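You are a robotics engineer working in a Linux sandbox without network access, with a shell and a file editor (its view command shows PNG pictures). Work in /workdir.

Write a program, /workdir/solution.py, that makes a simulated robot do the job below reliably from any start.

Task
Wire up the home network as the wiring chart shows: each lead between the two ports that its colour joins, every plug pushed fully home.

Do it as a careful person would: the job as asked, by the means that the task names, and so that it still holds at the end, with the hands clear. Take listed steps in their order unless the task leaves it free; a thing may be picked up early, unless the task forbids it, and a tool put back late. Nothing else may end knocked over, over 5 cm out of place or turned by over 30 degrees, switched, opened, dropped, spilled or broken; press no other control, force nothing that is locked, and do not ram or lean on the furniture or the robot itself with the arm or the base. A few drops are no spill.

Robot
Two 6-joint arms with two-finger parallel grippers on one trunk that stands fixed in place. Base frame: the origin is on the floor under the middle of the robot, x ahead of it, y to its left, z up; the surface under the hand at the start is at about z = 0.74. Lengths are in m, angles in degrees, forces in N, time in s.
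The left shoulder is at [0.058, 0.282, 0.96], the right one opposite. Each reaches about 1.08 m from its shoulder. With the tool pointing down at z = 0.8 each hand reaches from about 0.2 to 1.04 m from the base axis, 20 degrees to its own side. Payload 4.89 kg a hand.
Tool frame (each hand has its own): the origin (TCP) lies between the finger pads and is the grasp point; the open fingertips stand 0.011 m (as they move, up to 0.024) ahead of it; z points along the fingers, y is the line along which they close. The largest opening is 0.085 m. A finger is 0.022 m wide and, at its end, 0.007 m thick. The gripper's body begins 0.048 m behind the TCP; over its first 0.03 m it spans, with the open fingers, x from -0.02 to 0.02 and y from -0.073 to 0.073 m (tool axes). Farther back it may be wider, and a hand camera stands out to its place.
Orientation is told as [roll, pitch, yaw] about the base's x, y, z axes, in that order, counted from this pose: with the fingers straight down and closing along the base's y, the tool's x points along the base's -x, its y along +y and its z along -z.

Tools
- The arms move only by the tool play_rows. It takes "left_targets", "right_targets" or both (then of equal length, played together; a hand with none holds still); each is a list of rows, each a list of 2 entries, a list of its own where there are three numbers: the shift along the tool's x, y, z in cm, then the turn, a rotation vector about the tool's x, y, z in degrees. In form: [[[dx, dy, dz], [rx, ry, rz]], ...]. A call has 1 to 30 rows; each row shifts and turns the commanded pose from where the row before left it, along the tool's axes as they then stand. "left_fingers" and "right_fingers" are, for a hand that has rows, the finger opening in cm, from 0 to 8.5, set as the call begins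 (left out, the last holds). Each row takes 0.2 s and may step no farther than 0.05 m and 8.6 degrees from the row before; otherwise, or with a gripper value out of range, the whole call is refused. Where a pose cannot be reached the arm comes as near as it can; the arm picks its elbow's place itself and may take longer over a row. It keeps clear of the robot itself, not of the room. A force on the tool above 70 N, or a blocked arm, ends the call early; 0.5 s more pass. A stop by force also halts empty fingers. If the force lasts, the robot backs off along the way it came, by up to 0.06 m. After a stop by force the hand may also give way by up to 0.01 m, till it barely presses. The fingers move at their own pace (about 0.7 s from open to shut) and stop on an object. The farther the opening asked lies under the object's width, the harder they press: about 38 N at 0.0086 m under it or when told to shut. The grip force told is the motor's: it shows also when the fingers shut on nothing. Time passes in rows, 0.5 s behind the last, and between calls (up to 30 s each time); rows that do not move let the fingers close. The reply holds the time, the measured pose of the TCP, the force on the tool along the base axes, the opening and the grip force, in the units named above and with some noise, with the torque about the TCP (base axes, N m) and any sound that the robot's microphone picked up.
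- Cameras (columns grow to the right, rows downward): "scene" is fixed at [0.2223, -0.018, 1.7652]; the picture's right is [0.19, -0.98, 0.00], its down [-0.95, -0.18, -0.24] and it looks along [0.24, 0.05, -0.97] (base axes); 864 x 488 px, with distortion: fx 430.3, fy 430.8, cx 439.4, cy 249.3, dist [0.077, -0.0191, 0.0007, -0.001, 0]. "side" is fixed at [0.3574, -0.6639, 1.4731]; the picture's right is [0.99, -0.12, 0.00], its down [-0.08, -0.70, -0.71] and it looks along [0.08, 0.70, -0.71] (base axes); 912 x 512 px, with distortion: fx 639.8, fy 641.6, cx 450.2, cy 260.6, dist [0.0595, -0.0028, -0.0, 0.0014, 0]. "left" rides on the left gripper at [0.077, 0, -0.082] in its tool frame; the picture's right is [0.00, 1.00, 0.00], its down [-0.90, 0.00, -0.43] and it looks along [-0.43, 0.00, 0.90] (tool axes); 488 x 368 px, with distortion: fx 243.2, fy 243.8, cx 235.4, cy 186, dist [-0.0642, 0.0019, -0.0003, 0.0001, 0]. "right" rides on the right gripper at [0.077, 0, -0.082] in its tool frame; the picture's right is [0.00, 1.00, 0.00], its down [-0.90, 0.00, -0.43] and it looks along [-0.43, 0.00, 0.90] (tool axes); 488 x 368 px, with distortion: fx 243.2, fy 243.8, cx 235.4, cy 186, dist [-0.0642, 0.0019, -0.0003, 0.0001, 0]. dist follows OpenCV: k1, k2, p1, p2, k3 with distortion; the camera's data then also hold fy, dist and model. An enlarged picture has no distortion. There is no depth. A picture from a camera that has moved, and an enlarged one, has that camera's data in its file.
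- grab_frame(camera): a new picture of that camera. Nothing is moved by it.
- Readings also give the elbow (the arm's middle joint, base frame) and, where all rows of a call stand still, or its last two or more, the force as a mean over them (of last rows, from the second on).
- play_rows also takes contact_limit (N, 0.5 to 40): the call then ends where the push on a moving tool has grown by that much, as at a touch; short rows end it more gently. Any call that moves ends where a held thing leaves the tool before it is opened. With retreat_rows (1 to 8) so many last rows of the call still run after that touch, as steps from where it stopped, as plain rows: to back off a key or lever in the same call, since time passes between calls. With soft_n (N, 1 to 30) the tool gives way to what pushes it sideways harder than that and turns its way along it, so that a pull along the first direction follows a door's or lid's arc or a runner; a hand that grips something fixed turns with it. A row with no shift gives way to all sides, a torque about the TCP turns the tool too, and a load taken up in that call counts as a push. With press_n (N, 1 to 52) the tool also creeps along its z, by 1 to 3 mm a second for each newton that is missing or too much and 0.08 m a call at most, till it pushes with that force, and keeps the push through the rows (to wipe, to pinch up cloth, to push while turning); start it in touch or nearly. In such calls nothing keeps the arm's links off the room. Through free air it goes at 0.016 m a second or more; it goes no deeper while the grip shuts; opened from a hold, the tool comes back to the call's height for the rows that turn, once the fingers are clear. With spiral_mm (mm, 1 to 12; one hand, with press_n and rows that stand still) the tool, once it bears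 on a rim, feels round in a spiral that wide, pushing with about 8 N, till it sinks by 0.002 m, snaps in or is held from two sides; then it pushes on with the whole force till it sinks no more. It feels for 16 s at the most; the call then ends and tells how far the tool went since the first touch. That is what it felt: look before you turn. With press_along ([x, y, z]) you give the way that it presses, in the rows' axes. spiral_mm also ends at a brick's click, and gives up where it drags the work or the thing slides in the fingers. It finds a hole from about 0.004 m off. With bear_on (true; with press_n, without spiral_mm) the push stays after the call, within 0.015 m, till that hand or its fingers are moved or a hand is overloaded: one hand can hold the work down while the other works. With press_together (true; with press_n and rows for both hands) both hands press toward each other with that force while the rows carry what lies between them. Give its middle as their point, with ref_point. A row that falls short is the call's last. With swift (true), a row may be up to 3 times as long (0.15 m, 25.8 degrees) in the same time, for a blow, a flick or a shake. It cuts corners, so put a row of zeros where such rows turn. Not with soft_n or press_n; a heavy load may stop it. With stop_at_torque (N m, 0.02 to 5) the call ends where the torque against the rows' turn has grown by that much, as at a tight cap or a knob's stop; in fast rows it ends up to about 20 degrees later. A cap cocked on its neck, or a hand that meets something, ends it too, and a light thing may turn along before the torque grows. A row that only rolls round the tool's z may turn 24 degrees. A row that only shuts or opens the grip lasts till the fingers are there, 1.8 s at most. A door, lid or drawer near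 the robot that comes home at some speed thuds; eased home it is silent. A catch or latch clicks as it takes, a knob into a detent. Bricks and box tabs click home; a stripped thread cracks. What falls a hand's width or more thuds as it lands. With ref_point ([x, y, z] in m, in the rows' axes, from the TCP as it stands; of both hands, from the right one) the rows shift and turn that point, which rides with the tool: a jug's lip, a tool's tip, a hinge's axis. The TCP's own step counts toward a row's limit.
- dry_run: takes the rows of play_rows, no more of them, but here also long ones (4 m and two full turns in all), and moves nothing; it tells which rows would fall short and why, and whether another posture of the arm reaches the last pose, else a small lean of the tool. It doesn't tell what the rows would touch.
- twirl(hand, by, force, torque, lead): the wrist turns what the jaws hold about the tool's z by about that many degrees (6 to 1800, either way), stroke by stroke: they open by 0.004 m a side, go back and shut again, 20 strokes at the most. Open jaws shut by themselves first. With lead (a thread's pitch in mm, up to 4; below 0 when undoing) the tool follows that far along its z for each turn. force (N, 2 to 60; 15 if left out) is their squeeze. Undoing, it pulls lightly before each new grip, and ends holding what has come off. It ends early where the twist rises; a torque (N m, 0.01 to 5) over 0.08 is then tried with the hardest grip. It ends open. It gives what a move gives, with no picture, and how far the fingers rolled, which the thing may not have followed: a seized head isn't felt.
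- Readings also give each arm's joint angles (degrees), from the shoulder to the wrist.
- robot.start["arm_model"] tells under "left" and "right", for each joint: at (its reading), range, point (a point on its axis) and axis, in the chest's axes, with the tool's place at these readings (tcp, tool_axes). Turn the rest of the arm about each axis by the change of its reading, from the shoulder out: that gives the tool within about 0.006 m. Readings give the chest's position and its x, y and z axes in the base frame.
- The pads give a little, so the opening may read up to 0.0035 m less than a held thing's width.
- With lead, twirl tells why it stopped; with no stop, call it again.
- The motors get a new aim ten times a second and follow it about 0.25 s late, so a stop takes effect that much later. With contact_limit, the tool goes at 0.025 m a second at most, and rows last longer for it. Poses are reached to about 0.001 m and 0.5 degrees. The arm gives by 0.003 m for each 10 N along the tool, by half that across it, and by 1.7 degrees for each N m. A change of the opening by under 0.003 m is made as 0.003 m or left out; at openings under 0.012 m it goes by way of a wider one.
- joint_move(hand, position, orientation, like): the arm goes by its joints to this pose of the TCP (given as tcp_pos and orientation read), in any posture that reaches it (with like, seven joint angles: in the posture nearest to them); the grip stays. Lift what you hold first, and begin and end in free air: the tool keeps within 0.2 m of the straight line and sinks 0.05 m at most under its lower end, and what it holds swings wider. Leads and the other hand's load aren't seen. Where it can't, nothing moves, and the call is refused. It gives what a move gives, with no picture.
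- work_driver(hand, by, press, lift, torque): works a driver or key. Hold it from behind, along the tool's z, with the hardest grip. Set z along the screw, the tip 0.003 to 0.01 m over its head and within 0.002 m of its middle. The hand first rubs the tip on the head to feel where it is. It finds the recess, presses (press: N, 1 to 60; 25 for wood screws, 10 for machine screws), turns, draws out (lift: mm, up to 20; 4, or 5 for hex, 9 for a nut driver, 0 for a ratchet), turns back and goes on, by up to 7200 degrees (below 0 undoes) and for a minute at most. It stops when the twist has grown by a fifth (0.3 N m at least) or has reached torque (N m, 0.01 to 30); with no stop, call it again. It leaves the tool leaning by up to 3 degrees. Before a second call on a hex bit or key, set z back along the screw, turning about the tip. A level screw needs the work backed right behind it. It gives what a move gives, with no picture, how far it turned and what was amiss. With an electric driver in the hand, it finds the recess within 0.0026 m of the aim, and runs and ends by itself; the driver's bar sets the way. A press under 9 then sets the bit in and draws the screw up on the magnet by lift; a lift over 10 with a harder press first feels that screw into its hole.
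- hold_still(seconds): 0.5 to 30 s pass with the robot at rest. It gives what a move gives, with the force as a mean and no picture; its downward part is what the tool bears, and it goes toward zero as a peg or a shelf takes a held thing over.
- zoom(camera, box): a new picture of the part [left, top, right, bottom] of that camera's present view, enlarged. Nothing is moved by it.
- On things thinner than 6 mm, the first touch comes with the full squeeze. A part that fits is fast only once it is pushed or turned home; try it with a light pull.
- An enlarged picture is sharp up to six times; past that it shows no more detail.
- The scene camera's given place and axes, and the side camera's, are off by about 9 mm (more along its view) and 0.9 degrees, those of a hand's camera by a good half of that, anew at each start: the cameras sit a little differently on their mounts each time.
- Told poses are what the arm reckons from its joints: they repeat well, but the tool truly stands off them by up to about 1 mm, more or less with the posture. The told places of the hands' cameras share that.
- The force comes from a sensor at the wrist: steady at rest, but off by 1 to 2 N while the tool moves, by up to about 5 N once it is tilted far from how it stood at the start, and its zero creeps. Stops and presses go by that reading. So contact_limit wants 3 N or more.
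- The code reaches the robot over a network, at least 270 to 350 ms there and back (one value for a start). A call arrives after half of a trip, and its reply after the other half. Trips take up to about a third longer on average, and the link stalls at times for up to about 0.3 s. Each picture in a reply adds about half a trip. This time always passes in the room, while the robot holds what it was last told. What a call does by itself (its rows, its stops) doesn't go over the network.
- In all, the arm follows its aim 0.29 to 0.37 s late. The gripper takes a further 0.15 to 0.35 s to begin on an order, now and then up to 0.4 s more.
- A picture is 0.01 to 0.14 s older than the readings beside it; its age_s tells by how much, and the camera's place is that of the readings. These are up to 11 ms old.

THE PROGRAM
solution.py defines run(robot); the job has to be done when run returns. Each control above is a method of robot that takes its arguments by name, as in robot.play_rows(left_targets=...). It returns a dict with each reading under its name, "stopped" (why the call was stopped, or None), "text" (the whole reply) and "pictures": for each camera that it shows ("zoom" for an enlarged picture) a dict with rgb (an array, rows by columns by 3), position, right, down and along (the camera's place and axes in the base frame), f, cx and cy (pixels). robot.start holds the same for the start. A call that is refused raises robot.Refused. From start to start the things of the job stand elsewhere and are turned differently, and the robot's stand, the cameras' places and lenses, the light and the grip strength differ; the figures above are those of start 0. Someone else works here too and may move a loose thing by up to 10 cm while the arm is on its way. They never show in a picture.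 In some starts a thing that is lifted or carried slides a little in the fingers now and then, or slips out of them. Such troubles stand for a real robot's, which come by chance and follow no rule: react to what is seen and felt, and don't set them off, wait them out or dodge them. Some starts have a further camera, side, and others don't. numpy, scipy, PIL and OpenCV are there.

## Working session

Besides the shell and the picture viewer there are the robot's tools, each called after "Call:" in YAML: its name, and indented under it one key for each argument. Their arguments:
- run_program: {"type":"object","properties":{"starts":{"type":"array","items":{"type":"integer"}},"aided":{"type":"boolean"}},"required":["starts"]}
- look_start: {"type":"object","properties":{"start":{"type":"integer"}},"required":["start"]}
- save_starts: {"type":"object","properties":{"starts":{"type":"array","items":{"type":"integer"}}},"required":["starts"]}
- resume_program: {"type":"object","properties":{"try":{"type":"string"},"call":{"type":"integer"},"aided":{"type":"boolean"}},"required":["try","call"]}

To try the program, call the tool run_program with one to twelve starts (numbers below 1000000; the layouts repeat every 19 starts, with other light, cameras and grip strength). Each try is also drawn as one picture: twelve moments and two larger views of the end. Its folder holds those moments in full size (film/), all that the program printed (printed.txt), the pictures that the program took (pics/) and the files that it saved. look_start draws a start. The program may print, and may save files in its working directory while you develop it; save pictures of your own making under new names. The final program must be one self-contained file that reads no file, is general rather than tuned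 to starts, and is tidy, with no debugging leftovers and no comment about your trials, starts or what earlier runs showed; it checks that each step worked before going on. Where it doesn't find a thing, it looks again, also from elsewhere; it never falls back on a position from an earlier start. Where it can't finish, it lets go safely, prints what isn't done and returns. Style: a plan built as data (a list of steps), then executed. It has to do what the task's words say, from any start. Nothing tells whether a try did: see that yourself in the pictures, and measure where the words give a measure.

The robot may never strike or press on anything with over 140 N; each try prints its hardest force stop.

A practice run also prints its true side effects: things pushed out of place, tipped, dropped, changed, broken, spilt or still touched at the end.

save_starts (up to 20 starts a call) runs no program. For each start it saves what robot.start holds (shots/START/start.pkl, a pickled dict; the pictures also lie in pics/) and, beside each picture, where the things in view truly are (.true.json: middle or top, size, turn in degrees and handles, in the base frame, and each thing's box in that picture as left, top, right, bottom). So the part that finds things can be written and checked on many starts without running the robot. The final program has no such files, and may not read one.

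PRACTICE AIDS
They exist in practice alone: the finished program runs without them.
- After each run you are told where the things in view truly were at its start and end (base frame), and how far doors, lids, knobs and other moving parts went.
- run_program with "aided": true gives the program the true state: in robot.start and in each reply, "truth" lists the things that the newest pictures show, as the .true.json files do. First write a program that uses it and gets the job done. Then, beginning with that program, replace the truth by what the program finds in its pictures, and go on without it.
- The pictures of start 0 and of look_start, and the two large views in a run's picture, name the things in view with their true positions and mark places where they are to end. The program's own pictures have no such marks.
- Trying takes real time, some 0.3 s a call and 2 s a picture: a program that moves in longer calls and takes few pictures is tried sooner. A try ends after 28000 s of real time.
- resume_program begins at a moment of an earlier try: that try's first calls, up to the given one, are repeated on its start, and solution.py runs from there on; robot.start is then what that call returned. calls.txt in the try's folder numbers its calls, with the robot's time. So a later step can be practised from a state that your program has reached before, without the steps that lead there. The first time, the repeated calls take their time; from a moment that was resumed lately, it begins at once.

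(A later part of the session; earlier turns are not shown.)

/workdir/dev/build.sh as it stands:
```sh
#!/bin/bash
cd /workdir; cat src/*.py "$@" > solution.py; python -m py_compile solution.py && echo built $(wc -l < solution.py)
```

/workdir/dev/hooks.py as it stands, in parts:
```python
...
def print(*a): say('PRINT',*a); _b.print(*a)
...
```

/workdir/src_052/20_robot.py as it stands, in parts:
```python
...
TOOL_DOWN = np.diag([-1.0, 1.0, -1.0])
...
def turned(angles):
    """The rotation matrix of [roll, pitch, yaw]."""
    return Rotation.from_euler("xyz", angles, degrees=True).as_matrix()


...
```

```bash
cd /workdir; cat src/50_hand.py
```

```text
# ---------------------------------------------------------------- handling one plug

CELL = 0.001
FINGER_REACH = 0.024
GRIP_BACK = 0.0145
GRIP_HEIGHT = 0.0188
THINNEST_PLUG = 0.007
THINNEST_CABLE = 0.0008
CABLE_OPENING = 0.013
CABLE_STEP = 0.005
TAUT_LENGTH = 0.51
TRAVEL_HEIGHT = 0.125
CLEAR_HEIGHT = 0.3
RACK_HEIGHT = 0.082
RACK_HALF_LENGTH = 0.315


@dataclass
class Grip:
    """Where a held plug's front end lies from the TCP (x ahead, z up), and how it is pitched."""
    plug: Plug
    offset: np.ndarray
    pitch: float

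    def plug_in(self, hand):
        return replace(self.plug, pos=hand.pos + turned(hand.angles) @ self.offset,
                       angles=hand.angles + [self.plug.angles[0], self.pitch, 0.0])

    def tool_pose(self, front, yaw):
        """The tool pose in which the plug lies level with its front end at that point."""
        angles = np.array([0.0, -self.pitch, yaw])
        return front - turned(angles) @ self.offset, angles


def over(hand, pos, height=TRAVEL_HEIGHT):
    return np.array([pos[0], pos[1], hand.rack.origin[2] + height])


def side_view(hand, pos, yaw, distance):
    """A place for a second look: to that side of a pose which lies nearer to the middle of the table."""
    aside = heading(yaw + 90.0)
    if aside @ heading(hand.rack.yaw) * (hand.rack.local(pos)[0] + 0.15) > 0.0:
        aside = -aside
    return over(hand, pos + distance * aside, TRAVEL_HEIGHT + 0.02)


def gripper_points(pos, angles, opening):
    """Points on the sides of the gripper and under its camera."""
    heights = np.arange(-FINGER_REACH, 0.0701, 0.004)
    wide = np.interp(heights, [-FINGER_REACH, -0.005, 0.027, 0.07], [opening / 2 + 0.007, opening / 2 + 0.017, opening / 2 + 0.033, 0.066])
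    deep = np.interp(heights, [-FINGER_REACH, 0.027, 0.046, 0.047], [0.011, 0.015, 0.015, 0.02])
    points = [np.c_[x * deep, y * wide, heights] for x in (-1, 1) for y in np.linspace(-1, 1, 9)]
    points.append(np.array([[x, y, 0.062] for x in (-0.1, -0.055) for y in (-0.025, 0.025)]))
    return pos + np.concatenate(points) @ turned(angles).T


def off_table(hand, pos, angles, opening, gap):
    """The TCP's place, raised if need be so that the gripper keeps a gap to the table."""
    return pos + max(0.0, hand.rack.origin[2] + gap - gripper_points(pos, angles, opening)[:, 2].min()) * UP


def has_room(rack, seated, pos, angles, opening):
    """Whether the gripper can come down to this pose past the devices and the plugs in them."""
    x, y, z = rack.local(gripper_points(pos, angles, opening)).T
    hits = (x > -0.002) & (np.abs(y) < RACK_HALF_LENGTH) & (z < RACK_HEIGHT)
    for name in seated:
        half = np.where(x > -0.04, 0.011, 0.005)
        hits |= (x > -0.06) & (np.abs(y - PORTS[name][0]) < half) & (z < PORT_HEIGHT + half)
    return not hits.any()


def grasp_pose(hand, plug):
    """The tool pose for gripping a plug, leaning back for one that points up, and the opening to come down with."""
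    yaw = hand.yaw_for(plug.middle, plug.angles[2])
    angles = np.array([0.0, max(plug.angles[1], -25.0) if plug.angles[1] < -4.5 else 0.0, yaw])
    opening = plug.section[0] + 0.010 + 0.0005 * abs(wrapped(yaw - plug.angles[2]))
    pos = plug.world([-GRIP_BACK, 0.0, 0.0]) + turned(angles) @ [0.0, 0.0, GRIP_HEIGHT]
    return off_table(hand, pos, angles, opening, 0.0008), angles, opening


@dataclass
class View:
    """A level rectangle seen from above: its points, their colours, which were seen, and which leads they are like."""
    grid: np.ndarray
    rgb: np.ndarray
    seen: np.ndarray
    like: dict

    @property
    def cables(self):
        return np.maximum.reduce(list(self.like.values()))

    def pixels(self, points):
        """The rows and columns of points."""
        corner = self.grid[0, 0]
        return (points - corner) @ np.array([self.grid[1, 0] - corner, self.grid[0, 1] - corner]).T / CELL ** 2

    def sample(self, image, points):
        return map_coordinates(image, np.moveaxis(self.pixels(points), -1, 0), order=1)


def top_view(shots, white, middle, yaw, extent):
    ahead, left = heading(yaw), heading(yaw + 90.0)
    shape = tuple(round(side / CELL) for side in extent)
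    grid = plane_grid(middle + extent[0] / 2 * ahead + extent[1] / 2 * left, -CELL * ahead, -CELL * left, shape)
    rgb, seen = mosaic(shots, grid)
    if not seen.any():
        raise Setback("the camera did not get the place in view")
    rgb[~seen] = np.median(rgb[seen], axis=0)
    return View(grid, rgb, seen, likeness(rgb, white, CELL))


def strands_near(shot, white, plug):
    """The points (x, y in the plug's frame) at which cable other than its own end lies round a plug."""
    view = top_view([shot], white, plug.middle - 0.002 * UP, plug.angles[2], (0.13, 0.09))
    x, y, _ = np.moveaxis((view.grid - plug.pos) @ turned([0.0, 0.0, plug.angles[2]]), -1, 0)
    body = (x < 0.006) & (np.abs(y) < np.where(x > -BODY_LENGTH - 0.004, plug.section[0] / 2 + 0.0025, 0.0055))
    tip = (x > -0.002) & (x < TIPS[plug.kind][0] + 0.007) & (np.abs(y) < TIPS[plug.kind][1] / 2 + 0.003)
    light = tints(view.rgb, white)[0].astype(np.float32)
    masks = {colour: values > 0.95 for colour, values in view.like.items()}
    masks["black"] &= ~body & ~tip & (light < np.median(light) - 0.6)
    thin, wide = (cv2.morphologyEx(light, cv2.MORPH_TOPHAT, np.ones((size, size))) for size in (7, 21))
    masks["white"] = ~tip & ((view.like["white"] > 0.15) & (thin > 0.14) | (view.like["white"] > 0.6) & (wide > 0.22))
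    masks[plug.colour] &= ~body
    found = np.zeros(x.shape, bool)
    for mask in masks.values():
        mask = cv2.morphologyEx((view.seen & mask).astype(np.uint8), cv2.MORPH_OPEN, np.ones((2, 2)))
        _, labels, stats, _ = cv2.connectedComponentsWithStats(mask)
        found |= (mask > 0) & (np.hypot(stats[:, 2], stats[:, 3]) > 16)[labels]
    return np.c_[x[found], y[found]]


def colour_match(shot, white, plug):
    """How well a picture's colours bear out a plug's pose; much less so if they better suit it end for end."""
    like = top_view([shot], white, plug.middle, plug.angles[2], (2 * STENCIL_REACH + CELL,) * 2).like[plug.colour]
    forward, backward = (float(np.sum(like * stencil(plug.kind, plug.section[0], turn, CELL, 0))) for turn in (0.0, 180.0))
    return forward - 2.0 * max(0.0, backward - forward)


def fit_guess(hand, guess, shots):
    """The best fit of either kind of a lead's plugs round a guess, lying flat or on its side, low or propped up.

    Its score counts both its edges and its colours.
    """
    fits = []
    for height in (0.009, 0.026):
        sight = guess.middle - shots[-1].origin
        pos = guess.pos + sight * (hand.rack.origin[2] + height - guess.middle[2]) / sight[2]
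        for roll in (0.0, 90.0):
            for kind in kinds_of(guess.colour):
                if not roll or kind != "barrel" and max(fit.score for fit in fits) < 0.85:
                    start = Plug(guess.colour, kind, pos, np.array([roll, 0.0, guess.angles[2]]))
                    fit = fit_plug(start, shots, hand.white, [0.004, 0.003, 0.004, 12.0, 12.0, 6.0])
                    fits.append(replace(fit, score=fit.score - 0.0005 * roll))
        if max(fit.score for fit in fits) > 0.6:
            break
    best = max(fits, key=lambda fit: fit.score)
    return replace(best, score=(best.score + colour_match(shots[-1], hand.white, best)) / 2)


def examine(hand, plug):
    """Look at a plug from nearby, from two sides, and give its exact kind and pose."""
    pos, (_, _, yaw), opening = grasp_pose(hand, plug)
    shots = []
    for spot in (side_view(hand, pos, yaw, 0.06), over(hand, pos)):
        hand.travel(spot, [0.0, 0.0, yaw], fingers=opening, settle=1)
        shots.append(hand.look(plug.middle, 2.8))
    view = top_view(shots[1:], hand.white, plug.middle, yaw, (0.13, 0.13))
    near = view.seen & (np.linalg.norm(view.grid - plug.middle, axis=-1) < 0.02)
    best = replace(plug, score=0.0)
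    for guess in match_plugs(plug.colour, view.like[plug.colour], view.grid, yaw, near)[:2] + [plug]:
        if best.score < 0.7:
            best = max(best, fit_guess(hand, guess, shots), key=lambda fit: fit.score)
    if best.score < 0.54 or any(np.linalg.norm(best.pos - hand.rack.port(name)) < 0.005 for name in CHART[plug.colour]):
        raise Setback("no loose plug where one seemed to lie")
    if abs(best.angles[1]) < 4.5 and best.middle[2] < over(hand, best.pos, best.section[1] / 2 + 0.0035)[2]:
        flat = replace(best, pos=over(hand, best.pos, best.section[1] / 2), angles=best.angles * [1.0, 0.0, 1.0])
        best = fit_plug(flat, shots[1:], hand.white, [0.002, 0.002, 0.00005, 3.0, 0.1, 2.0])
    return replace(best, strands=strands_near(shots[1], hand.white, best))


def lower(hand, pos, angles):
    """Come down to a pose, the last part slowly; tell whether nothing was in the way."""
    hand.reckon()
    done = (hand.go(pos + 0.006 * UP, angles, step=0.005, contact_limit=4.0)
            and hand.go(pos, angles, step=0.0015, contact_limit=4.0))
    if not done:
        hand.shift(0.0005 * UP)
    return done


def rise(hand, fingers=None, height=TRAVEL_HEIGHT):
    """Lift the empty hand; if a loop of cable holds a finger, follow its pull till it slips off."""
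    if fingers is not None:
        hand.grip(fingers)
    idle = hand.force
    for _ in range(6):
        goal = over(hand, hand.aim, height)
        if hand.aim[2] > goal[2] - 0.002 or hand.go(goal, step=0.015, contact_limit=6.0):
            return
        pull = hand.rack.origin - hand.pos if hand.stopped == "out of reach" else hand.force - idle
        hand.shift(0.04 * heading(bearing(pull)) - 0.01 * UP, step=0.01, contact_limit=8.0)
    raise Setback("a finger is caught in a lead")


def crowding(strands, opening):
    """How far to a plug's left each of these points lies that is where the fingers would close on it."""
    x, y = strands.T
    return y[(x > -BODY_LENGTH - 0.004) & (x < -0.002) & (np.abs(y) < opening / 2 + 0.006)]


def pick(hand, plug, seated):
    """Grip a plug by the sides of its body, and draw it from under any cable on its tip."""
    pos, angles, opening = grasp_pose(hand, plug)
    hand.go(over(hand, pos), angles, fingers=opening)
    lower(hand, pos, angles)
    if hand.pos[2] > pos[2] + 0.0055:
        raise Setback("the fingers came down on something")
    seen = fit_plug(plug, [hand.look(plug.middle, 2.8)], hand.white, [0.006, 0.002, 0.0007, 4.0, 3.0, 5.0])
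    if seen.score < (0.2 if plug.on_side else 0.4):
        raise Setback("the plug has moved")
    pos = grasp_pose(hand, replace(seen, angles=np.r_[plug.angles[:2], seen.angles[2]]))[0]
    if np.linalg.norm(pos[:2] - hand.pos[:2]) > 0.002 and has_room(hand.rack, seated, pos, angles, opening):
        hand.go(np.r_[pos[:2], hand.aim[2]], step=0.003, contact_limit=6.0)
    width = hand.grip(0.0)
    if width < THINNEST_PLUG:
        raise Setback("the fingers shut on nothing")
    offset = turned(hand.angles).T @ (seen.pos - hand.pos) * [1.0, 0.0, 1.0]
    lies = [replace(seen, kind=kind, angles=np.array([roll, 0.0, 0.0])) for kind in kinds_of(plug.colour) for roll in (0.0, 90.0)]
    grip = Grip(min(lies, key=lambda lie: abs(lie.section[0] - width)), offset, seen.angles[1] - hand.angles[1])
    x, y = plug.strands.T
    back = hand.aim - 0.022 * heading(angles[2]) + 0.002 * UP
    covered = np.any((x > -BODY_LENGTH / 2) & (x < TIPS[plug.kind][0]) & (np.abs(y) < 0.012))
    if covered and has_room(hand.rack, seated, back, angles, width):
        hand.go(back, step=0.004, contact_limit=4.0)
    return grip


def carry(hand, pos, angles):
    """Lift the held plug and take it over a pose, stopping if its lead catches."""
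    for spot, turn in ((over(hand, hand.aim), hand.aim_angles), (over(hand, pos), angles)):
        arrived = hand.travel(spot, turn, step=0.02, contact_limit=6.0)
        if hand.width < THINNEST_PLUG:
            raise Setback("the plug slipped out")
        if not arrived:
            raise Setback("the lead is caught")


def slide(hand, plug, pos, angles, way):
    """Lay the shut fingertips on a plug at that pose, and slide it slowly by that way over the table."""
    hand.go(over(hand, pos), angles, fingers=0.0, settle=1)
    hand.reckon()
    if hand.go(pos + 0.008 * UP, step=0.005, contact_limit=4.0):
        hand.go(over(hand, pos, plug.section[1] + FINGER_REACH - 0.004), step=0.001, contact_limit=3.0)
    if not hand.stopped or hand.pos[2] > pos[2] + 0.008:
        raise Setback("the fingertips did not meet the plug")
    hand.shift(-0.0013 * UP)
    hand.shift(way, step=0.0015, contact_limit=12.0)
    rise(hand)


def drag_pose(rack, plug):
    """The tool pose in which the shut fingertips lie on a plug near the devices."""
    x, y, z = rack.local(plug.middle)
    return rack.world([min(x + 0.003, -0.0175), y, z + plug.section[1] / 2 + FINGER_REACH]), np.array([0.0, 0.0, rack.yaw])


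def drag_out(hand, plug, distance):
    """Slide a plug till it is that far from the devices."""
    rack = hand.rack
    depth = rack.local(plug.middle)[0]
    way = -heading(rack.yaw) * (distance + depth + 0.022)
    if depth > -0.013:
        way = -0.018 * heading(rack.yaw) - 0.035 * heading(plug.angles[2])
    slide(hand, plug, *drag_pose(rack, plug), way)


def follow_cable(view, plug):
    """Points along a plug's cable, from its boot on, found by keeping the best of many smooth paths."""
    like = cv2.GaussianBlur(np.maximum(view.like[plug.colour], 0.4 * view.cables), (0, 0), 0.001 / CELL)
    bends = np.arange(-30.0, 31.0, 6.0)
    paths = plug.world([[-BODY_LENGTH - BOOT_LENGTH, aside, 0.0] for aside in (-0.002, 0.0, 0.002)])[:, None]
    yaws, merits = np.full(3, plug.angles[2] + 180.0), np.zeros(3)
    for _ in range(56):
        ways = (yaws[:, None] + bends).ravel()
        ends = np.repeat(paths[:, -1], len(bends), axis=0) + CABLE_STEP * heading(ways)
        gains = (merits[:, None] - (bends / 36.0) ** 2).ravel() + view.sample(like, ends)
        order = np.argsort(-gains)
        distinct = np.unique(np.round(np.c_[ends[order] / 0.0015, ways[order] / 12.0]), axis=0, return_index=True)[1]
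        kept = order[np.sort(distinct)[:300]]
        paths, yaws, merits = np.concatenate([paths[kept // len(bends)], ends[kept, None]], axis=1), ways[kept], gains[kept]
    return paths[0]


@dataclass
class Hold:
    """A place at which to grip a plug's cable: the tool's pose, the yaw away from the plug, and how far off that is."""
    pos: np.ndarray
    angles: np.ndarray
    away: float
    length: float


def cable_holds(hand, view, plug, path, seated, length):
    """The places at which a hand can grip a plug's cable; first those that are clear of other cable and that far along it."""
    under_fingers = [[x, side * y, 0.0] for x in np.linspace(-0.014, 0.014, 15) for y in np.linspace(0.006, 0.014, 5) for side in (-1, 1)]
    cables, holds = view.cables, []
    for index in range(3, len(path) - 2):
        away = bearing(path[index + 2] - path[index - 2])
        facing = hand.arm_heading(path[index])
        hold = Hold(over(hand, path[index], FINGER_REACH + 0.0008), np.array([0.0, 0.0, facing + wrapped(2.0 * (away - facing)) / 2.0]),
                    away, BODY_LENGTH / 2 + BOOT_LENGTH + index * CABLE_STEP)
        own = view.sample(view.like[plug.colour], path[index - 2:index + 3]).mean()
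        clutter = view.sample(cables, path[index] + under_fingers @ turned(hold.angles).T).mean()
        if own > 0.5 and hand.slack(hold.pos, hold.angles) > 0.015 and has_room(hand.rack, seated, hold.pos, hold.angles, CABLE_OPENING):
            holds.append((2.0 * clutter + 0.1 * (1.0 - own) + 0.6 * abs(hold.length - length), index, hold))
    return [hold for _, _, hold in sorted(holds)]


def locate_cable(hand, colour, hold):
    """The point of a cable that is nearest to a hold, from two pictures, since it may hang above the table."""
    yaw, ground = hold.angles[2], over(hand, hold.pos, 0.004)
    aside, height = np.meshgrid(np.linspace(-0.02, 0.02, 41), np.linspace(0.0, 0.05, 21))
    points = ground + aside[..., None] * heading(yaw + 90.0) + height[..., None] * UP
    stretches = points[..., None, :] + np.outer(np.linspace(-0.008, 0.008, 17), heading(yaw))
    ridges = []
    for spot in (side_view(hand, hold.pos, yaw, 0.04), over(hand, hold.pos)):
        hand.travel(spot, hold.angles, fingers=CABLE_OPENING, settle=1)
        shot = hand.look(ground + 0.015 * UP, 2.5)
        view = top_view([shot], hand.white, ground, yaw, (0.11, 0.11))
        sight = stretches - shot.origin
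        behind = shot.origin + sight * (ground[2] - shot.origin[2]) / sight[..., 2:]
        ridges.append(view.sample(cv2.GaussianBlur(view.like[colour], (0, 0), 0.0015 / CELL), behind).mean(axis=-1))
    if ridges[1].max() < 0.4:
        raise Setback("the cable is not where it seemed to lie")
    merit = ridges[1] + 0.6 * ridges[0] - 20.0 * np.abs(aside) - 4.0 * height
    return points.reshape(-1, 3)[np.argmax(merit)]


def tug(hand, colour, hold, pos, angles):
    """Grip a plug's cable, and draw the plug after the hand to that pose."""
    spot = locate_cable(hand, colour, hold)
    spot[2] = max(spot[2], hold.pos[2])
    hand.go(over(hand, spot))
    lower(hand, spot, hold.angles)
    if hand.pos[2] > spot[2] + 0.006:
        raise Setback("the fingers came down on something")
    if hand.grip(0.0) < THINNEST_CABLE:
        raise Setback("the fingers shut on nothing")
    if hand.go(np.r_[hand.aim[:2], pos[2]] + 0.025 * heading(hold.away), step=0.005, contact_limit=5.0):
        hand.go(pos, angles, step=0.01, contact_limit=5.0)
    rise(hand, CABLE_OPENING + 0.005)


def laying_pose(hand, grip, place, roll):
    """The tool pose for laying the held plug on the table at a place, rolled by so much."""
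    angles = np.array([roll, -np.clip(grip.pitch, -10.0, 25.0), hand.yaw_for(place.pos, place.angles[2])])
    pos = over(hand, place.pos, grip.plug.section[1] / 2 + 0.001) - turned(angles) @ grip.offset
    return off_table(hand, pos, angles, hand.width + 0.012, 0.002), angles


def rebend(hand, pos, yaw):
    """Hold a plug that is on its side high and nose down, so that its cable takes a bend that will keep it flat."""
    for back, pitch in ((0.08, 40.0), (0.0, 40.0), (0.08, 20.0), (0.0, 20.0), (0.0, 0.0)):
        top, angles = over(hand, pos - back * heading(yaw), 0.22), [0.0, pitch, yaw]
        if hand.rack.local(top)[0] < -0.09 and hand.slack(top, angles) > 0.015:
            hand.go(top, angles, step=0.02, contact_limit=8.0)
            return


def straighten(hand, pos, anchor):
    """Lift a plug that is on its side till its lead hangs straight from the seated end, which takes out its kinks."""
    yaw = bearing(pos - anchor)
    for out, pitch in ((0.3, 30.0), (0.3, 15.0), (0.25, 30.0), (0.35, 15.0), (0.3, 0.0), (0.22, 0.0)):
        way = out * heading(yaw) + math.sqrt(TAUT_LENGTH ** 2 - out ** 2) * UP
        angles = [0.0, pitch, hand.yaw_for(anchor + way, yaw)]
        if min(hand.slack(anchor + share * way, angles) for share in (0.84, 1.0)) > 0.01:
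            break
    if hand.go(anchor + 0.84 * way, angles, step=0.02, contact_limit=7.0):
        hand.go(anchor + way, step=0.002, contact_limit=3.0)


def put_down(hand, pos, angles, anchor=None):
    """Lay the held plug on the table with the tool in that pose, which is rolled for a plug that is on its side."""
    upright = angles * [0.0, 1.0, 1.0]
    carry(hand, pos, upright)
    if angles[0]:
        if anchor is None:
            rebend(hand, pos, angles[2])
        else:
            straighten(hand, pos, anchor)
        if not hand.go(over(hand, pos, 0.1), angles, step=0.02, contact_limit=12.0):
            raise Setback("the lead is caught")
    lower(hand, pos, angles)
    rise(hand, hand.width + 0.012)
    hand.go(hand.aim, upright)


def measure_grip(hand, grip):
    """Look at the held plug; give the grip as it is now, or None, and the picture."""
    known = grip.plug_in(hand)
    shot = hand.look(known.world([-0.005, 0.0, 0.0]), 2.5)
    for leeway in ([0.003, 0.0018, 0.0008, 1.0, 3.0, 1.0], [0.006, 0.001, 0.003, 1.0, 12.0, 1.0]):
        seen = fit_plug(known, [shot], hand.white, leeway)
        if seen.score > 0.3:
            held = replace(grip.plug, score=seen.score)
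            return Grip(held, turned(hand.angles).T @ (seen.pos - hand.pos), seen.angles[1] - hand.angles[1]), shot
    return None, shot


def recentre(hand, grip):
    """Mend the calibration by how far a held plug seemed to lie off the middle of the fingers."""
    if grip.plug.score > 0.5:
        error = 0.7 * grip.offset[1]
        hand.mount = hand.mount - error * np.eye(6)[0]
        hand.rack = replace(hand.rack, origin=hand.rack.world([0.0, -0.7 * error, 0.0]))


def snapped_in(hand):
    return "snap" in hand.heard or "click" in hand.heard


def push_home(hand, grip, port):
    """Push the held plug into a port till it goes no farther; tell whether it snapped in."""
    inward, tip = heading(hand.rack.yaw), TIPS[grip.plug.kind][0]
    idle, snapped, push = hand.force @ inward, False, 0.0
    gap = (port - grip.plug_in(hand).pos) @ inward
    for _ in range(14):
        before, stroke = gap, 0.002 if push > 35.0 else 0.004
        hand.shift(stroke * inward, step=0.001)
        push, gap = idle - hand.force @ inward, (port - grip.plug_in(hand).pos) @ inward
        snapped = snapped or snapped_in(hand)
        on_face = push > 10.0 and gap > tip - 0.003 and before - gap < 0.15 * stroke
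        if hand.stopped or on_face or push > (25.0 if snapped else 56.0) or gap < -0.006:
            break
    hand.go(hand.pos, hand.aim_angles)
    return snapped


def feel_for_port(hand):
    """Feel round with the held plug's tip on the device till it finds the hole; tell whether it snapped in."""
    hand.play([STILL] * 2, press_n=12.0, spiral_mm=5.0, press_along=(hand.axes.T @ heading(hand.rack.yaw)).tolist())
    hand.rest()
    return snapped_in(hand)


def insert(hand, grip, name):
    """Bring the held plug before a port, line it up by sight and push it home; tell whether that worked."""
    rack = hand.rack
    port, inward, tip = rack.port(name), heading(rack.yaw), TIPS[grip.plug.kind][0]
    carry(hand, *grip.tool_pose(port - (tip + 0.013) * inward, rack.yaw))
    for up in (0.0005, 0.002, -0.002):
        if not hand.go(*grip.tool_pose(port - (tip + 0.013) * inward, rack.yaw), step=0.005, settle=1, contact_limit=6.0):
            if (port - grip.plug_in(hand).pos) @ inward > tip - 0.002:
                return False
            break
        grip, shot = measure_grip(hand, grip)
        if grip is None or not -8.0 < grip.pitch < 28.0 or grip.offset[0] < 0.011:
            return False
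        aim = locate_port(shot, rack, name, port, 0.0045)
        if aim is None:
            aim, grip = port, replace(grip, offset=grip.offset * [1.0, 0.0, 1.0])
        aim = aim + up * UP
        hand.reckon()
        if not hand.go(*grip.tool_pose(aim - (tip + 0.006) * inward, rack.yaw), step=0.004, contact_limit=5.0):
            continue
        for gap in (0.003, 0.001):
            hand.trim(*grip.tool_pose(aim - (tip + gap) * inward, rack.yaw), 0.002 * inward)
        home = push_home(hand, grip, port)
        if not home and (port - grip.plug_in(hand).pos) @ inward > tip - 0.003:
            home = feel_for_port(hand) | push_home(hand, grip, port)
        if hand.width < THINNEST_PLUG:
            raise Setback("the plug slipped out")
        seen = None if home else measure_grip(hand, grip)[0]
        if home or (seen is not None and (port - seen.plug_in(hand).pos) @ inward < 0.002):
            break
        grip = seen or grip
    else:
        hand.shift(-0.025 * inward, step=0.005, contact_limit=25.0)
        return False
    rise(hand, hand.width + 0.012)
    recentre(hand, grip)
    return True


def take_hold(hand, plug):
    """Grip a plug that stands in its port; give the grip, or None."""
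    pos, angles = plug.world([-GRIP_BACK - 0.002, 0.0, GRIP_HEIGHT]), np.array([0.0, 0.0, hand.rack.yaw])
    hand.go(over(hand, pos), angles, fingers=plug.section[0] + 0.01)
    if lower(hand, pos, angles) and hand.grip(0.0) > THINNEST_PLUG:
        return Grip(plug, turned(hand.angles).T @ (plug.pos - hand.pos), 0.0)
    return None


def leave_hold(hand, plug):
    """Let go of a plug that stands in its port, and back off the device before rising."""
    hand.grip(plug.section[0] + 0.012)
    hand.shift(-0.005 * heading(hand.rack.yaw))
    rise(hand)


def press_again(hand, plug, name):
    """Grip a plug that stands in its port, and push it home."""
    grip = take_hold(hand, plug)
    if grip is not None:
        push_home(hand, grip, hand.rack.port(name))
    leave_hold(hand, plug)


def plug_afresh(hand, plug, name):
    """Draw a plug out of its port, sweep any cable off the port with its tip, and push it in again."""
    rack, grip = hand.rack, take_hold(hand, plug)
    if grip is None or abs(hand.width - plug.section[0]) > 0.0009:
        leave_hold(hand, plug)
        raise Setback("the fingers did not get the plug alone")
    inward, tip = heading(rack.yaw), TIPS[plug.kind][0]
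    hand.shift(-(tip + 0.013) * inward, step=0.0015)
    grip = measure_grip(hand, grip)[0]
    if grip is None or hand.width < THINNEST_PLUG:
        raise Setback("the plug slipped out")
    before = rack.port(name) - (tip + 0.0012) * inward
    for front in (before + 0.015 * UP - 0.012 * inward, before + 0.015 * UP, before - 0.026 * UP):
        if not hand.go(*grip.tool_pose(front, rack.yaw), step=0.003, contact_limit=5.0):
            break
    hand.shift(-0.04 * inward, step=0.005, contact_limit=6.0)
    if not insert(hand, grip, name):
        raise Setback("the plug did not go in again")


def plug_in_port(hand, colour, name):
    """Look for the plug in a port from up to three places, then measure it from straight above; give it, or None."""
    rack, leeway = hand.rack, [0.004, 0.001, 0.0002, 1.0, 1.5, 2.0]
    home = Plug(colour, PORTS[name][1], rack.port(name) - 0.001 * heading(rack.yaw), np.array([0.0, 0.0, rack.yaw]))
    for aside in (0.0, 0.04, -0.04):
        hand.travel(over(hand, home.world([-0.015, hand.sign * aside, 0.0]), TRAVEL_HEIGHT + 0.02), home.angles, fingers=0.03, settle=1)
        slanting = fit_plug(home, [hand.look(home.middle, 4.0)], hand.white, leeway)
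        if slanting.score > 0.45:
            ahead = min(0.066, hand.slack(hand.pos, hand.angles) - 0.008)
            hand.shift(ahead * heading(rack.yaw) + 0.01 * UP, settle=1, contact_limit=6.0)
            steep = fit_plug(home, [hand.look(home.middle, 4.0)], hand.white, leeway)
            return steep if steep.score > 0.45 else slanting
    return None
```

```bash
cd /workdir; cp solution.py dev/solution_061pre.py; printf 'def run(robot):\n    print({k: v for k, v in robot.start.items() if k in ("t", "stopped", "left_tcp_pos", "right_tcp_pos", "left_ft_force", "right_ft_force")})\n' > solution.py; cat solution.py
```

```text
def run(robot):
    print({k: v for k, v in robot.start.items() if k in ("t", "stopped", "left_tcp_pos", "right_tcp_pos", "left_ft_force", "right_ft_force")})
```

Call:
resume_program:
  try: "052_start113"
  call: 102

```text
start 113: the program ran to its end; ended at 231 s after 0 calls; force stops 1, the hardest at 70 N; side effects: none; picture: runs/061_start113/film.png
truly, at the start (base frame, m): black lead middle [0.468, 0.174, 0.744]; black plug middle [0.376, 0.282, 0.746], turned 32.0 degrees; black plug middle [0.41, 0.303, 0.746], turned 32.0 degrees; red lead middle [0.234, -0.029, 0.742]; red plug middle [0.259, -0.167, 0.746], turned -162.0 degrees; red plug middle [0.298, -0.156, 0.746], turned -160.0 degrees; white lead middle [0.286, 0.107, 0.742]; white plug middle [0.291, 0.248, 0.745], turned -11.0 degrees; white plug middle [0.33, 0.24, 0.746], turned -11.0 degrees; blue lead middle [0.474, 0.026, 0.742]; blue plug middle [0.442, -0.114, 0.746], turned 175.0 degrees; blue plug middle [0.482, -0.118, 0.746], turned 175.0 degrees; yellow lead middle [0.53, 0.124, 0.745]; yellow plug middle [0.499, 0.252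, 0.746], turned 23.0 degrees; yellow plug middle [0.535, 0.269, 0.746], turned 24.0 degrees; wiring chart middle [0.791, 0.071, 0.948], turned -89.0 degrees
truly, at the end (base frame, m): black lead middle [0.467, 0.174, 0.744]; black plug middle [0.376, 0.282, 0.746], turned 32.0 degrees; black plug middle [0.41, 0.303, 0.746], turned 31.0 degrees; red lead middle [0.234, -0.029, 0.742]; red plug middle [0.259, -0.167, 0.746], turned -162.0 degrees; red plug middle [0.298, -0.156, 0.746], turned -160.0 degrees; white lead middle [0.286, 0.107, 0.742]; white plug middle [0.291, 0.248, 0.745], turned -11.0 degrees; white plug middle [0.33, 0.24, 0.746], turned -11.0 degrees; blue lead middle [0.474, 0.026, 0.742]; blue plug middle [0.442, -0.114, 0.746], turned 175.0 degrees; blue plug middle [0.482, -0.118, 0.746], turned 175.0 degrees; yellow lead middle [0.507, 0.137, 0.746]; yellow plug middle [0.439, 0.275, 0.747], turned 32.0 degrees; yellow plug middle [0.535, 0.269, 0.746], turned 24.0 degrees; folded red t-shirt middle [0.394, 0.561, 0.792], turned -90.0 degrees
{'stopped': None, 't': 231.1, 'left_tcp_pos': [0.4403, 0.2746, 0.8643], 'left_ft_force': [-0.5, 0.2, -0.3], 'right_tcp_pos': [-0.0191, -0.82, 1.2194], 'right_ft_force': [0.2, -0.3, 0.0]}
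```

Call:
resume_program:
  try: "052_start113"
  call: 57

```text
start 113: the program ran to its end; ended at 119 s after 0 calls; force stops 0; side effects: none; picture: runs/062_start113/film.png
truly, at the start (base frame, m): black lead middle [0.468, 0.174, 0.744]; black plug middle [0.376, 0.282, 0.746], turned 32.0 degrees; black plug middle [0.41, 0.303, 0.746], turned 32.0 degrees; red lead middle [0.234, -0.029, 0.742]; red plug middle [0.259, -0.167, 0.746], turned -162.0 degrees; red plug middle [0.298, -0.156, 0.746], turned -160.0 degrees; white lead middle [0.286, 0.107, 0.742]; white plug middle [0.291, 0.248, 0.745], turned -11.0 degrees; white plug middle [0.33, 0.24, 0.746], turned -11.0 degrees; blue lead middle [0.474, 0.026, 0.742]; blue plug middle [0.442, -0.114, 0.746], turned 175.0 degrees; blue plug middle [0.482, -0.118, 0.746], turned 175.0 degrees; yellow lead middle [0.53, 0.124, 0.745]; yellow plug middle [0.499, 0.252, 0.746], turned 23.0 degrees; yellow plug middle [0.535, 0.269, 0.746], turned 24.0 degrees; wiring chart middle [0.791, 0.071, 0.948], turned -89.0 degrees
truly, at the end (base frame, m): black lead middle [0.468, 0.174, 0.744]; black plug middle [0.376, 0.282, 0.746], turned 32.0 degrees; black plug middle [0.41, 0.303, 0.746], turned 32.0 degrees; red lead middle [0.234, -0.029, 0.742]; red plug middle [0.259, -0.167, 0.746], turned -162.0 degrees; red plug middle [0.298, -0.156, 0.746], turned -160.0 degrees; white lead middle [0.286, 0.107, 0.742]; white plug middle [0.291, 0.248, 0.745], turned -11.0 degrees; white plug middle [0.33, 0.24, 0.746], turned -11.0 degrees; blue lead middle [0.474, 0.026, 0.742]; blue plug middle [0.442, -0.114, 0.746], turned 175.0 degrees; blue plug middle [0.482, -0.118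, 0.746], turned 175.0 degrees; yellow lead middle [0.53, 0.124, 0.745]; yellow plug middle [0.499, 0.252, 0.746], turned 23.0 degrees; yellow plug middle [0.535, 0.269, 0.746], turned 24.0 degrees
{'stopped': None, 't': 118.7, 'left_tcp_pos': [0.3678, 0.1009, 1.2099], 'left_ft_force': [-0.3, 0.2, -0.8], 'right_tcp_pos': [-0.0194, -0.8201, 1.2193], 'right_ft_force': [-0.2, 0.2, 0.3]}
```

Call:
resume_program:
  try: "052_start113"
  call: 77

```text
start 113: the program ran to its end; ended at 173 s after 0 calls; force stops 0; side effects: none; picture: runs/063_start113/film.png
truly, at the start (base frame, m): black lead middle [0.468, 0.174, 0.744]; black plug middle [0.376, 0.282, 0.746], turned 32.0 degrees; black plug middle [0.41, 0.303, 0.746], turned 32.0 degrees; red lead middle [0.234, -0.029, 0.742]; red plug middle [0.259, -0.167, 0.746], turned -162.0 degrees; red plug middle [0.298, -0.156, 0.746], turned -160.0 degrees; white lead middle [0.286, 0.107, 0.742]; white plug middle [0.291, 0.248, 0.745], turned -11.0 degrees; white plug middle [0.33, 0.24, 0.746], turned -11.0 degrees; blue lead middle [0.474, 0.026, 0.742]; blue plug middle [0.442, -0.114, 0.746], turned 175.0 degrees; blue plug middle [0.482, -0.118, 0.746], turned 175.0 degrees; yellow lead middle [0.53, 0.124, 0.745]; yellow plug middle [0.499, 0.252, 0.746], turned 23.0 degrees; yellow plug middle [0.535, 0.269, 0.746], turned 24.0 degrees; wiring chart middle [0.791, 0.071, 0.948], turned -89.0 degrees
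truly, at the end (base frame, m): black lead middle [0.468, 0.174, 0.744]; black plug middle [0.376, 0.282, 0.746], turned 32.0 degrees; black plug middle [0.41, 0.303, 0.746], turned 32.0 degrees; red lead middle [0.234, -0.029, 0.742]; red plug middle [0.259, -0.167, 0.746], turned -162.0 degrees; red plug middle [0.298, -0.156, 0.746], turned -160.0 degrees; white lead middle [0.286, 0.107, 0.742]; white plug middle [0.291, 0.248, 0.745], turned -11.0 degrees; white plug middle [0.33, 0.24, 0.746], turned -11.0 degrees; blue lead middle [0.474, 0.026, 0.742]; blue plug middle [0.442, -0.114, 0.746], turned 175.0 degrees; blue plug middle [0.482, -0.118, 0.746], turned 175.0 degrees; yellow lead middle [0.523, 0.124, 0.745]; yellow plug middle [0.462, 0.251, 0.746], turned 29.0 degrees; yellow plug middle [0.535, 0.269, 0.746], turned 24.0 degrees; wiring chart middle [0.791, 0.071, 0.948], turned -89.0 degrees
{'stopped': None, 't': 173.3, 'left_tcp_pos': [0.4647, 0.2497, 1.0396], 'left_ft_force': [-0.3, -0.4, -0.6], 'right_tcp_pos': [-0.0193, -0.8199, 1.2192], 'right_ft_force': [0.3, 0.7, 0.4]}
```

Call:
resume_program:
  try: "052_start113"
  call: 90

```text
start 113: the program ran to its end; ended at 198 s after 0 calls; force stops 0; side effects: net yellow lead a is still touched; picture: runs/064_start113/film.png
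truly, at the start (base frame, m): black lead middle [0.468, 0.174, 0.744]; black plug middle [0.376, 0.282, 0.746], turned 32.0 degrees; black plug middle [0.41, 0.303, 0.746], turned 32.0 degrees; red lead middle [0.234, -0.029, 0.742]; red plug middle [0.259, -0.167, 0.746], turned -162.0 degrees; red plug middle [0.298, -0.156, 0.746], turned -160.0 degrees; white lead middle [0.286, 0.107, 0.742]; white plug middle [0.291, 0.248, 0.745], turned -11.0 degrees; white plug middle [0.33, 0.24, 0.746], turned -11.0 degrees; blue lead middle [0.474, 0.026, 0.742]; blue plug middle [0.442, -0.114, 0.746], turned 175.0 degrees; blue plug middle [0.482, -0.118, 0.746], turned 175.0 degrees; yellow lead middle [0.53, 0.124, 0.745]; yellow plug middle [0.499, 0.252, 0.746], turned 23.0 degrees; yellow plug middle [0.535, 0.269, 0.746], turned 24.0 degrees; wiring chart middle [0.791, 0.071, 0.948], turned -89.0 degrees
truly, at the end (base frame, m): black lead middle [0.468, 0.174, 0.744]; black plug middle [0.376, 0.282, 0.746], turned 32.0 degrees; black plug middle [0.41, 0.303, 0.746], turned 32.0 degrees; red lead middle [0.234, -0.029, 0.742]; red plug middle [0.259, -0.167, 0.746], turned -162.0 degrees; red plug middle [0.298, -0.156, 0.746], turned -160.0 degrees; white lead middle [0.286, 0.107, 0.742]; white plug middle [0.291, 0.248, 0.745], turned -11.0 degrees; white plug middle [0.33, 0.24, 0.746], turned -11.0 degrees; blue lead middle [0.474, 0.026, 0.742]; blue plug middle [0.442, -0.114, 0.746], turned 175.0 degrees; blue plug middle [0.482, -0.118, 0.746], turned 175.0 degrees; yellow lead middle [0.523, 0.124, 0.745]; yellow plug middle [0.462, 0.251, 0.746], turned 29.0 degrees; yellow plug middle [0.535, 0.269, 0.746], turned 24.0 degrees; folded white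 t-shirt middle [0.4, 0.555, 0.771], turned -89.0 degrees
{'stopped': None, 't': 197.8, 'left_tcp_pos': [0.4625, 0.2508, 0.7768], 'left_ft_force': [-1.1, 0.8, 2.7], 'right_tcp_pos': [-0.0193, -0.82, 1.2192], 'right_ft_force': [0.4, 0.0, 0.2]}
```

Call:
resume_program:
  try: "052_start113"
  call: 93

```text
start 113: the program ran to its end; ended at 216 s after 0 calls; force stops 1, the hardest at 70 N; side effects: none; picture: runs/065_start113/film.png
truly, at the start (base frame, m): black lead middle [0.468, 0.174, 0.744]; black plug middle [0.376, 0.282, 0.746], turned 32.0 degrees; black plug middle [0.41, 0.303, 0.746], turned 32.0 degrees; red lead middle [0.234, -0.029, 0.742]; red plug middle [0.259, -0.167, 0.746], turned -162.0 degrees; red plug middle [0.298, -0.156, 0.746], turned -160.0 degrees; white lead middle [0.286, 0.107, 0.742]; white plug middle [0.291, 0.248, 0.745], turned -11.0 degrees; white plug middle [0.33, 0.24, 0.746], turned -11.0 degrees; blue lead middle [0.474, 0.026, 0.742]; blue plug middle [0.442, -0.114, 0.746], turned 175.0 degrees; blue plug middle [0.482, -0.118, 0.746], turned 175.0 degrees; yellow lead middle [0.53, 0.124, 0.745]; yellow plug middle [0.499, 0.252, 0.746], turned 23.0 degrees; yellow plug middle [0.535, 0.269, 0.746], turned 24.0 degrees; wiring chart middle [0.791, 0.071, 0.948], turned -89.0 degrees
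truly, at the end (base frame, m): black lead middle [0.467, 0.174, 0.744]; black plug middle [0.376, 0.282, 0.746], turned 32.0 degrees; black plug middle [0.41, 0.303, 0.746], turned 31.0 degrees; red lead middle [0.234, -0.029, 0.742]; red plug middle [0.259, -0.167, 0.746], turned -162.0 degrees; red plug middle [0.298, -0.156, 0.746], turned -160.0 degrees; white lead middle [0.286, 0.107, 0.742]; white plug middle [0.291, 0.248, 0.745], turned -11.0 degrees; white plug middle [0.33, 0.24, 0.746], turned -11.0 degrees; blue lead middle [0.474, 0.026, 0.742]; blue plug middle [0.442, -0.114, 0.746], turned 175.0 degrees; blue plug middle [0.482, -0.118, 0.746], turned 175.0 degrees; yellow lead middle [0.507, 0.137, 0.746]; yellow plug middle [0.439, 0.275, 0.747], turned 32.0 degrees; yellow plug middle [0.535, 0.269, 0.746], turned 24.0 degrees; folded red t-shirt middle [0.394, 0.561, 0.792], turned -90.0 degrees
{'stopped': None, 't': 216.2, 'left_tcp_pos': [0.4361, 0.2762, 1.0398], 'left_ft_force': [-0.2, 0.1, -0.7], 'right_tcp_pos': [-0.0193, -0.8199, 1.2192], 'right_ft_force': [0.4, 0.1, 0.2]}
```

```bash
cd /workdir; printf 'def run(robot):\n    print(robot.start["text"][:1500])\n' > solution.py; cat runs/052_start113/printed.txt | head
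```

```text
All five leads are wired as the chart shows.
```

Call:
resume_program:
  try: "052_start113"
  call: 91

```text
start 113: the program ran to its end; ended at 204 s after 0 calls; force stops 1, the hardest at 70 N; side effects: net yellow lead a is still touched; picture: runs/066_start113/film.png
truly, at the start (base frame, m): black lead middle [0.468, 0.174, 0.744]; black plug middle [0.376, 0.282, 0.746], turned 32.0 degrees; black plug middle [0.41, 0.303, 0.746], turned 32.0 degrees; red lead middle [0.234, -0.029, 0.742]; red plug middle [0.259, -0.167, 0.746], turned -162.0 degrees; red plug middle [0.298, -0.156, 0.746], turned -160.0 degrees; white lead middle [0.286, 0.107, 0.742]; white plug middle [0.291, 0.248, 0.745], turned -11.0 degrees; white plug middle [0.33, 0.24, 0.746], turned -11.0 degrees; blue lead middle [0.474, 0.026, 0.742]; blue plug middle [0.442, -0.114, 0.746], turned 175.0 degrees; blue plug middle [0.482, -0.118, 0.746], turned 175.0 degrees; yellow lead middle [0.53, 0.124, 0.745]; yellow plug middle [0.499, 0.252, 0.746], turned 23.0 degrees; yellow plug middle [0.535, 0.269, 0.746], turned 24.0 degrees; wiring chart middle [0.791, 0.071, 0.948], turned -89.0 degrees
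truly, at the end (base frame, m): black lead middle [0.467, 0.174, 0.744]; black plug middle [0.376, 0.282, 0.746], turned 32.0 degrees; red lead middle [0.234, -0.029, 0.742]; red plug middle [0.259, -0.167, 0.746], turned -162.0 degrees; red plug middle [0.298, -0.156, 0.746], turned -160.0 degrees; white lead middle [0.286, 0.107, 0.742]; white plug middle [0.291, 0.248, 0.745], turned -11.0 degrees; white plug middle [0.33, 0.24, 0.746], turned -11.0 degrees; blue lead middle [0.474, 0.026, 0.742]; blue plug middle [0.442, -0.114, 0.746], turned 175.0 degrees; blue plug middle [0.482, -0.118, 0.746], turned 175.0 degrees; yellow lead middle [0.507, 0.137, 0.746]; yellow plug middle [0.439, 0.275, 0.746], turned 32.0 degrees; yellow plug middle [0.535, 0.269, 0.746], turned 24.0 degrees; folded white t-shirt middle [0.4, 0.555, 0.771], turned -89.0 degrees; folded red t-shirt middle [0.394, 0.561, 0.792], turned -90.0 degrees
t: 203.9
left_tcp_pos: [0.4371, 0.2754, 0.7768]
left_orientation: [0.0, -0.3, 119.3]
left_ft_force: [-0.5, 0.4, 0.5]
left_wrist_torque: [-0.02, -0.02, 0.01]
left_gripper_width: 0.0
left_finger_force: 31.1
left_joint angles: [1.7, 14.8, 0.0, 139.0, 153.7, 90.2, 121.1]
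left_elbow: [0.1692, 0.4099, 1.371]
right_tcp_pos: [-0.0193, -0.82, 1.2192]
right_orientation: [-0.1, -0.1, -79.8]
right_ft_force: [0.5, 0.0, 0.1]
right_wrist_torque: [-0.01, 0.08, 0.0]
right_gripper_width: 0.0851
right_finger_force: 0.1
right_joint angles: [-120.4, -13.3, 0.0, 90.4, 77.3, 90.0, -40.6]
right_elbow: [0.1151, -0.339, 1.374]
left joints allow a turn about the tool's z of: [290.0, -50.0]
chest position: [0.0001, -0.0001, 0.9601]
chest axes: [[1.0, 0.0, 0.0], [0.0, 1.0, 0.0], [0.0, 0.0, 1.0]]
stops so far: 1, the hardest at 70 N
stopped in row 27 (left hand): the force on the tool passed its limit at 70 N (the readings are from after the stop); the commanded pose is now the measured one
```

```bash
cd /workdir; cat > /tmp/s_slide.py <<'EOF'

def run(robot):
    pos = np.array(robot.start["left_tcp_pos"]); ang = np.array(robot.start["left_orientation"])
    axes = turned(ang) @ TOOL_DOWN
    way = np.array([0.4371-0.4625, 0.2754-0.2508, 0.0]); way /= np.linalg.norm(way)
    row = [(100*axes.T @ (0.00148*way)).tolist(), [0,0,0]]
    for n in (16, 4, 3, 2, 2, 2, 2):
        r = robot.play_rows(left_targets=[row]*n, contact_limit=12.0)
        print(r["left_tcp_pos"], r["left_ft_force"], r["left_wrist_torque"], r["stopped"])
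        if r["stopped"]: break
    robot.zoom(camera="left", box=[100, 100, 380, 330])
EOF
dev/build.sh /tmp/s_slide.py
```

```text
built 1695
```

Call:
resume_program:
  try: "052_start113"
  call: 90

```text
start 113: the program ran to its end; ended at 212 s after 8 calls; force stops 0; side effects: net yellow lead a is still touched; picture: runs/067_start113/film.png
truly, at the start (base frame, m): black lead middle [0.468, 0.174, 0.744]; black plug middle [0.376, 0.282, 0.746], turned 32.0 degrees; black plug middle [0.41, 0.303, 0.746], turned 32.0 degrees; red lead middle [0.234, -0.029, 0.742]; red plug middle [0.259, -0.167, 0.746], turned -162.0 degrees; red plug middle [0.298, -0.156, 0.746], turned -160.0 degrees; white lead middle [0.286, 0.107, 0.742]; white plug middle [0.291, 0.248, 0.745], turned -11.0 degrees; white plug middle [0.33, 0.24, 0.746], turned -11.0 degrees; blue lead middle [0.474, 0.026, 0.742]; blue plug middle [0.442, -0.114, 0.746], turned 175.0 degrees; blue plug middle [0.482, -0.118, 0.746], turned 175.0 degrees; yellow lead middle [0.53, 0.124, 0.745]; yellow plug middle [0.499, 0.252, 0.746], turned 23.0 degrees; yellow plug middle [0.535, 0.269, 0.746], turned 24.0 degrees; wiring chart middle [0.791, 0.071, 0.948], turned -89.0 degrees
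truly, at the end (base frame, m): black lead middle [0.467, 0.174, 0.743]; black plug middle [0.376, 0.282, 0.746], turned 32.0 degrees; red lead middle [0.234, -0.029, 0.742]; red plug middle [0.259, -0.167, 0.746], turned -162.0 degrees; red plug middle [0.298, -0.156, 0.746], turned -160.0 degrees; white lead middle [0.286, 0.107, 0.742]; white plug middle [0.291, 0.248, 0.745], turned -11.0 degrees; white plug middle [0.33, 0.24, 0.746], turned -11.0 degrees; blue lead middle [0.474, 0.026, 0.742]; blue plug middle [0.442, -0.114, 0.746], turned 175.0 degrees; blue plug middle [0.482, -0.118, 0.746], turned 175.0 degrees; yellow lead middle [0.506, 0.138, 0.746]; yellow plug middle [0.437, 0.276, 0.746], turned 32.0 degrees; yellow plug middle [0.535, 0.269, 0.746], turned 24.0 degrees; folded white t-shirt middle [0.4, 0.555, 0.771], turned -89.0 degrees; folded red t-shirt middle [0.394, 0.561, 0.792], turned -90.0 degrees
[0.4464, 0.2666, 0.7768] [1.1, -1.5, 2.4] [-0.01, -0.05, 0.01] None
[0.4422, 0.2706, 0.7767] [1.2, -1.1, 2.5] [-0.05, -0.08, 0.02] None
[0.4393, 0.2737, 0.7768] [0.6, -1.1, 2.1] [-0.05, -0.12, 0.02] None
[0.4374, 0.2759, 0.7767] [0.6, -1.4, 2.5] [-0.06, -0.08, 0.01] None
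[0.4355, 0.2778, 0.7768] [0.9, -1.1, 2.6] [-0.03, -0.1, 0.01] None
[0.4329, 0.2802, 0.7767] [0.8, -1.8, 2.4] [-0.01, -0.07, 0.01] None
[0.4307, 0.2825, 0.7767] [-0.9, -0.7, 3.9] [-0.11, -0.05, 0.0] None
```

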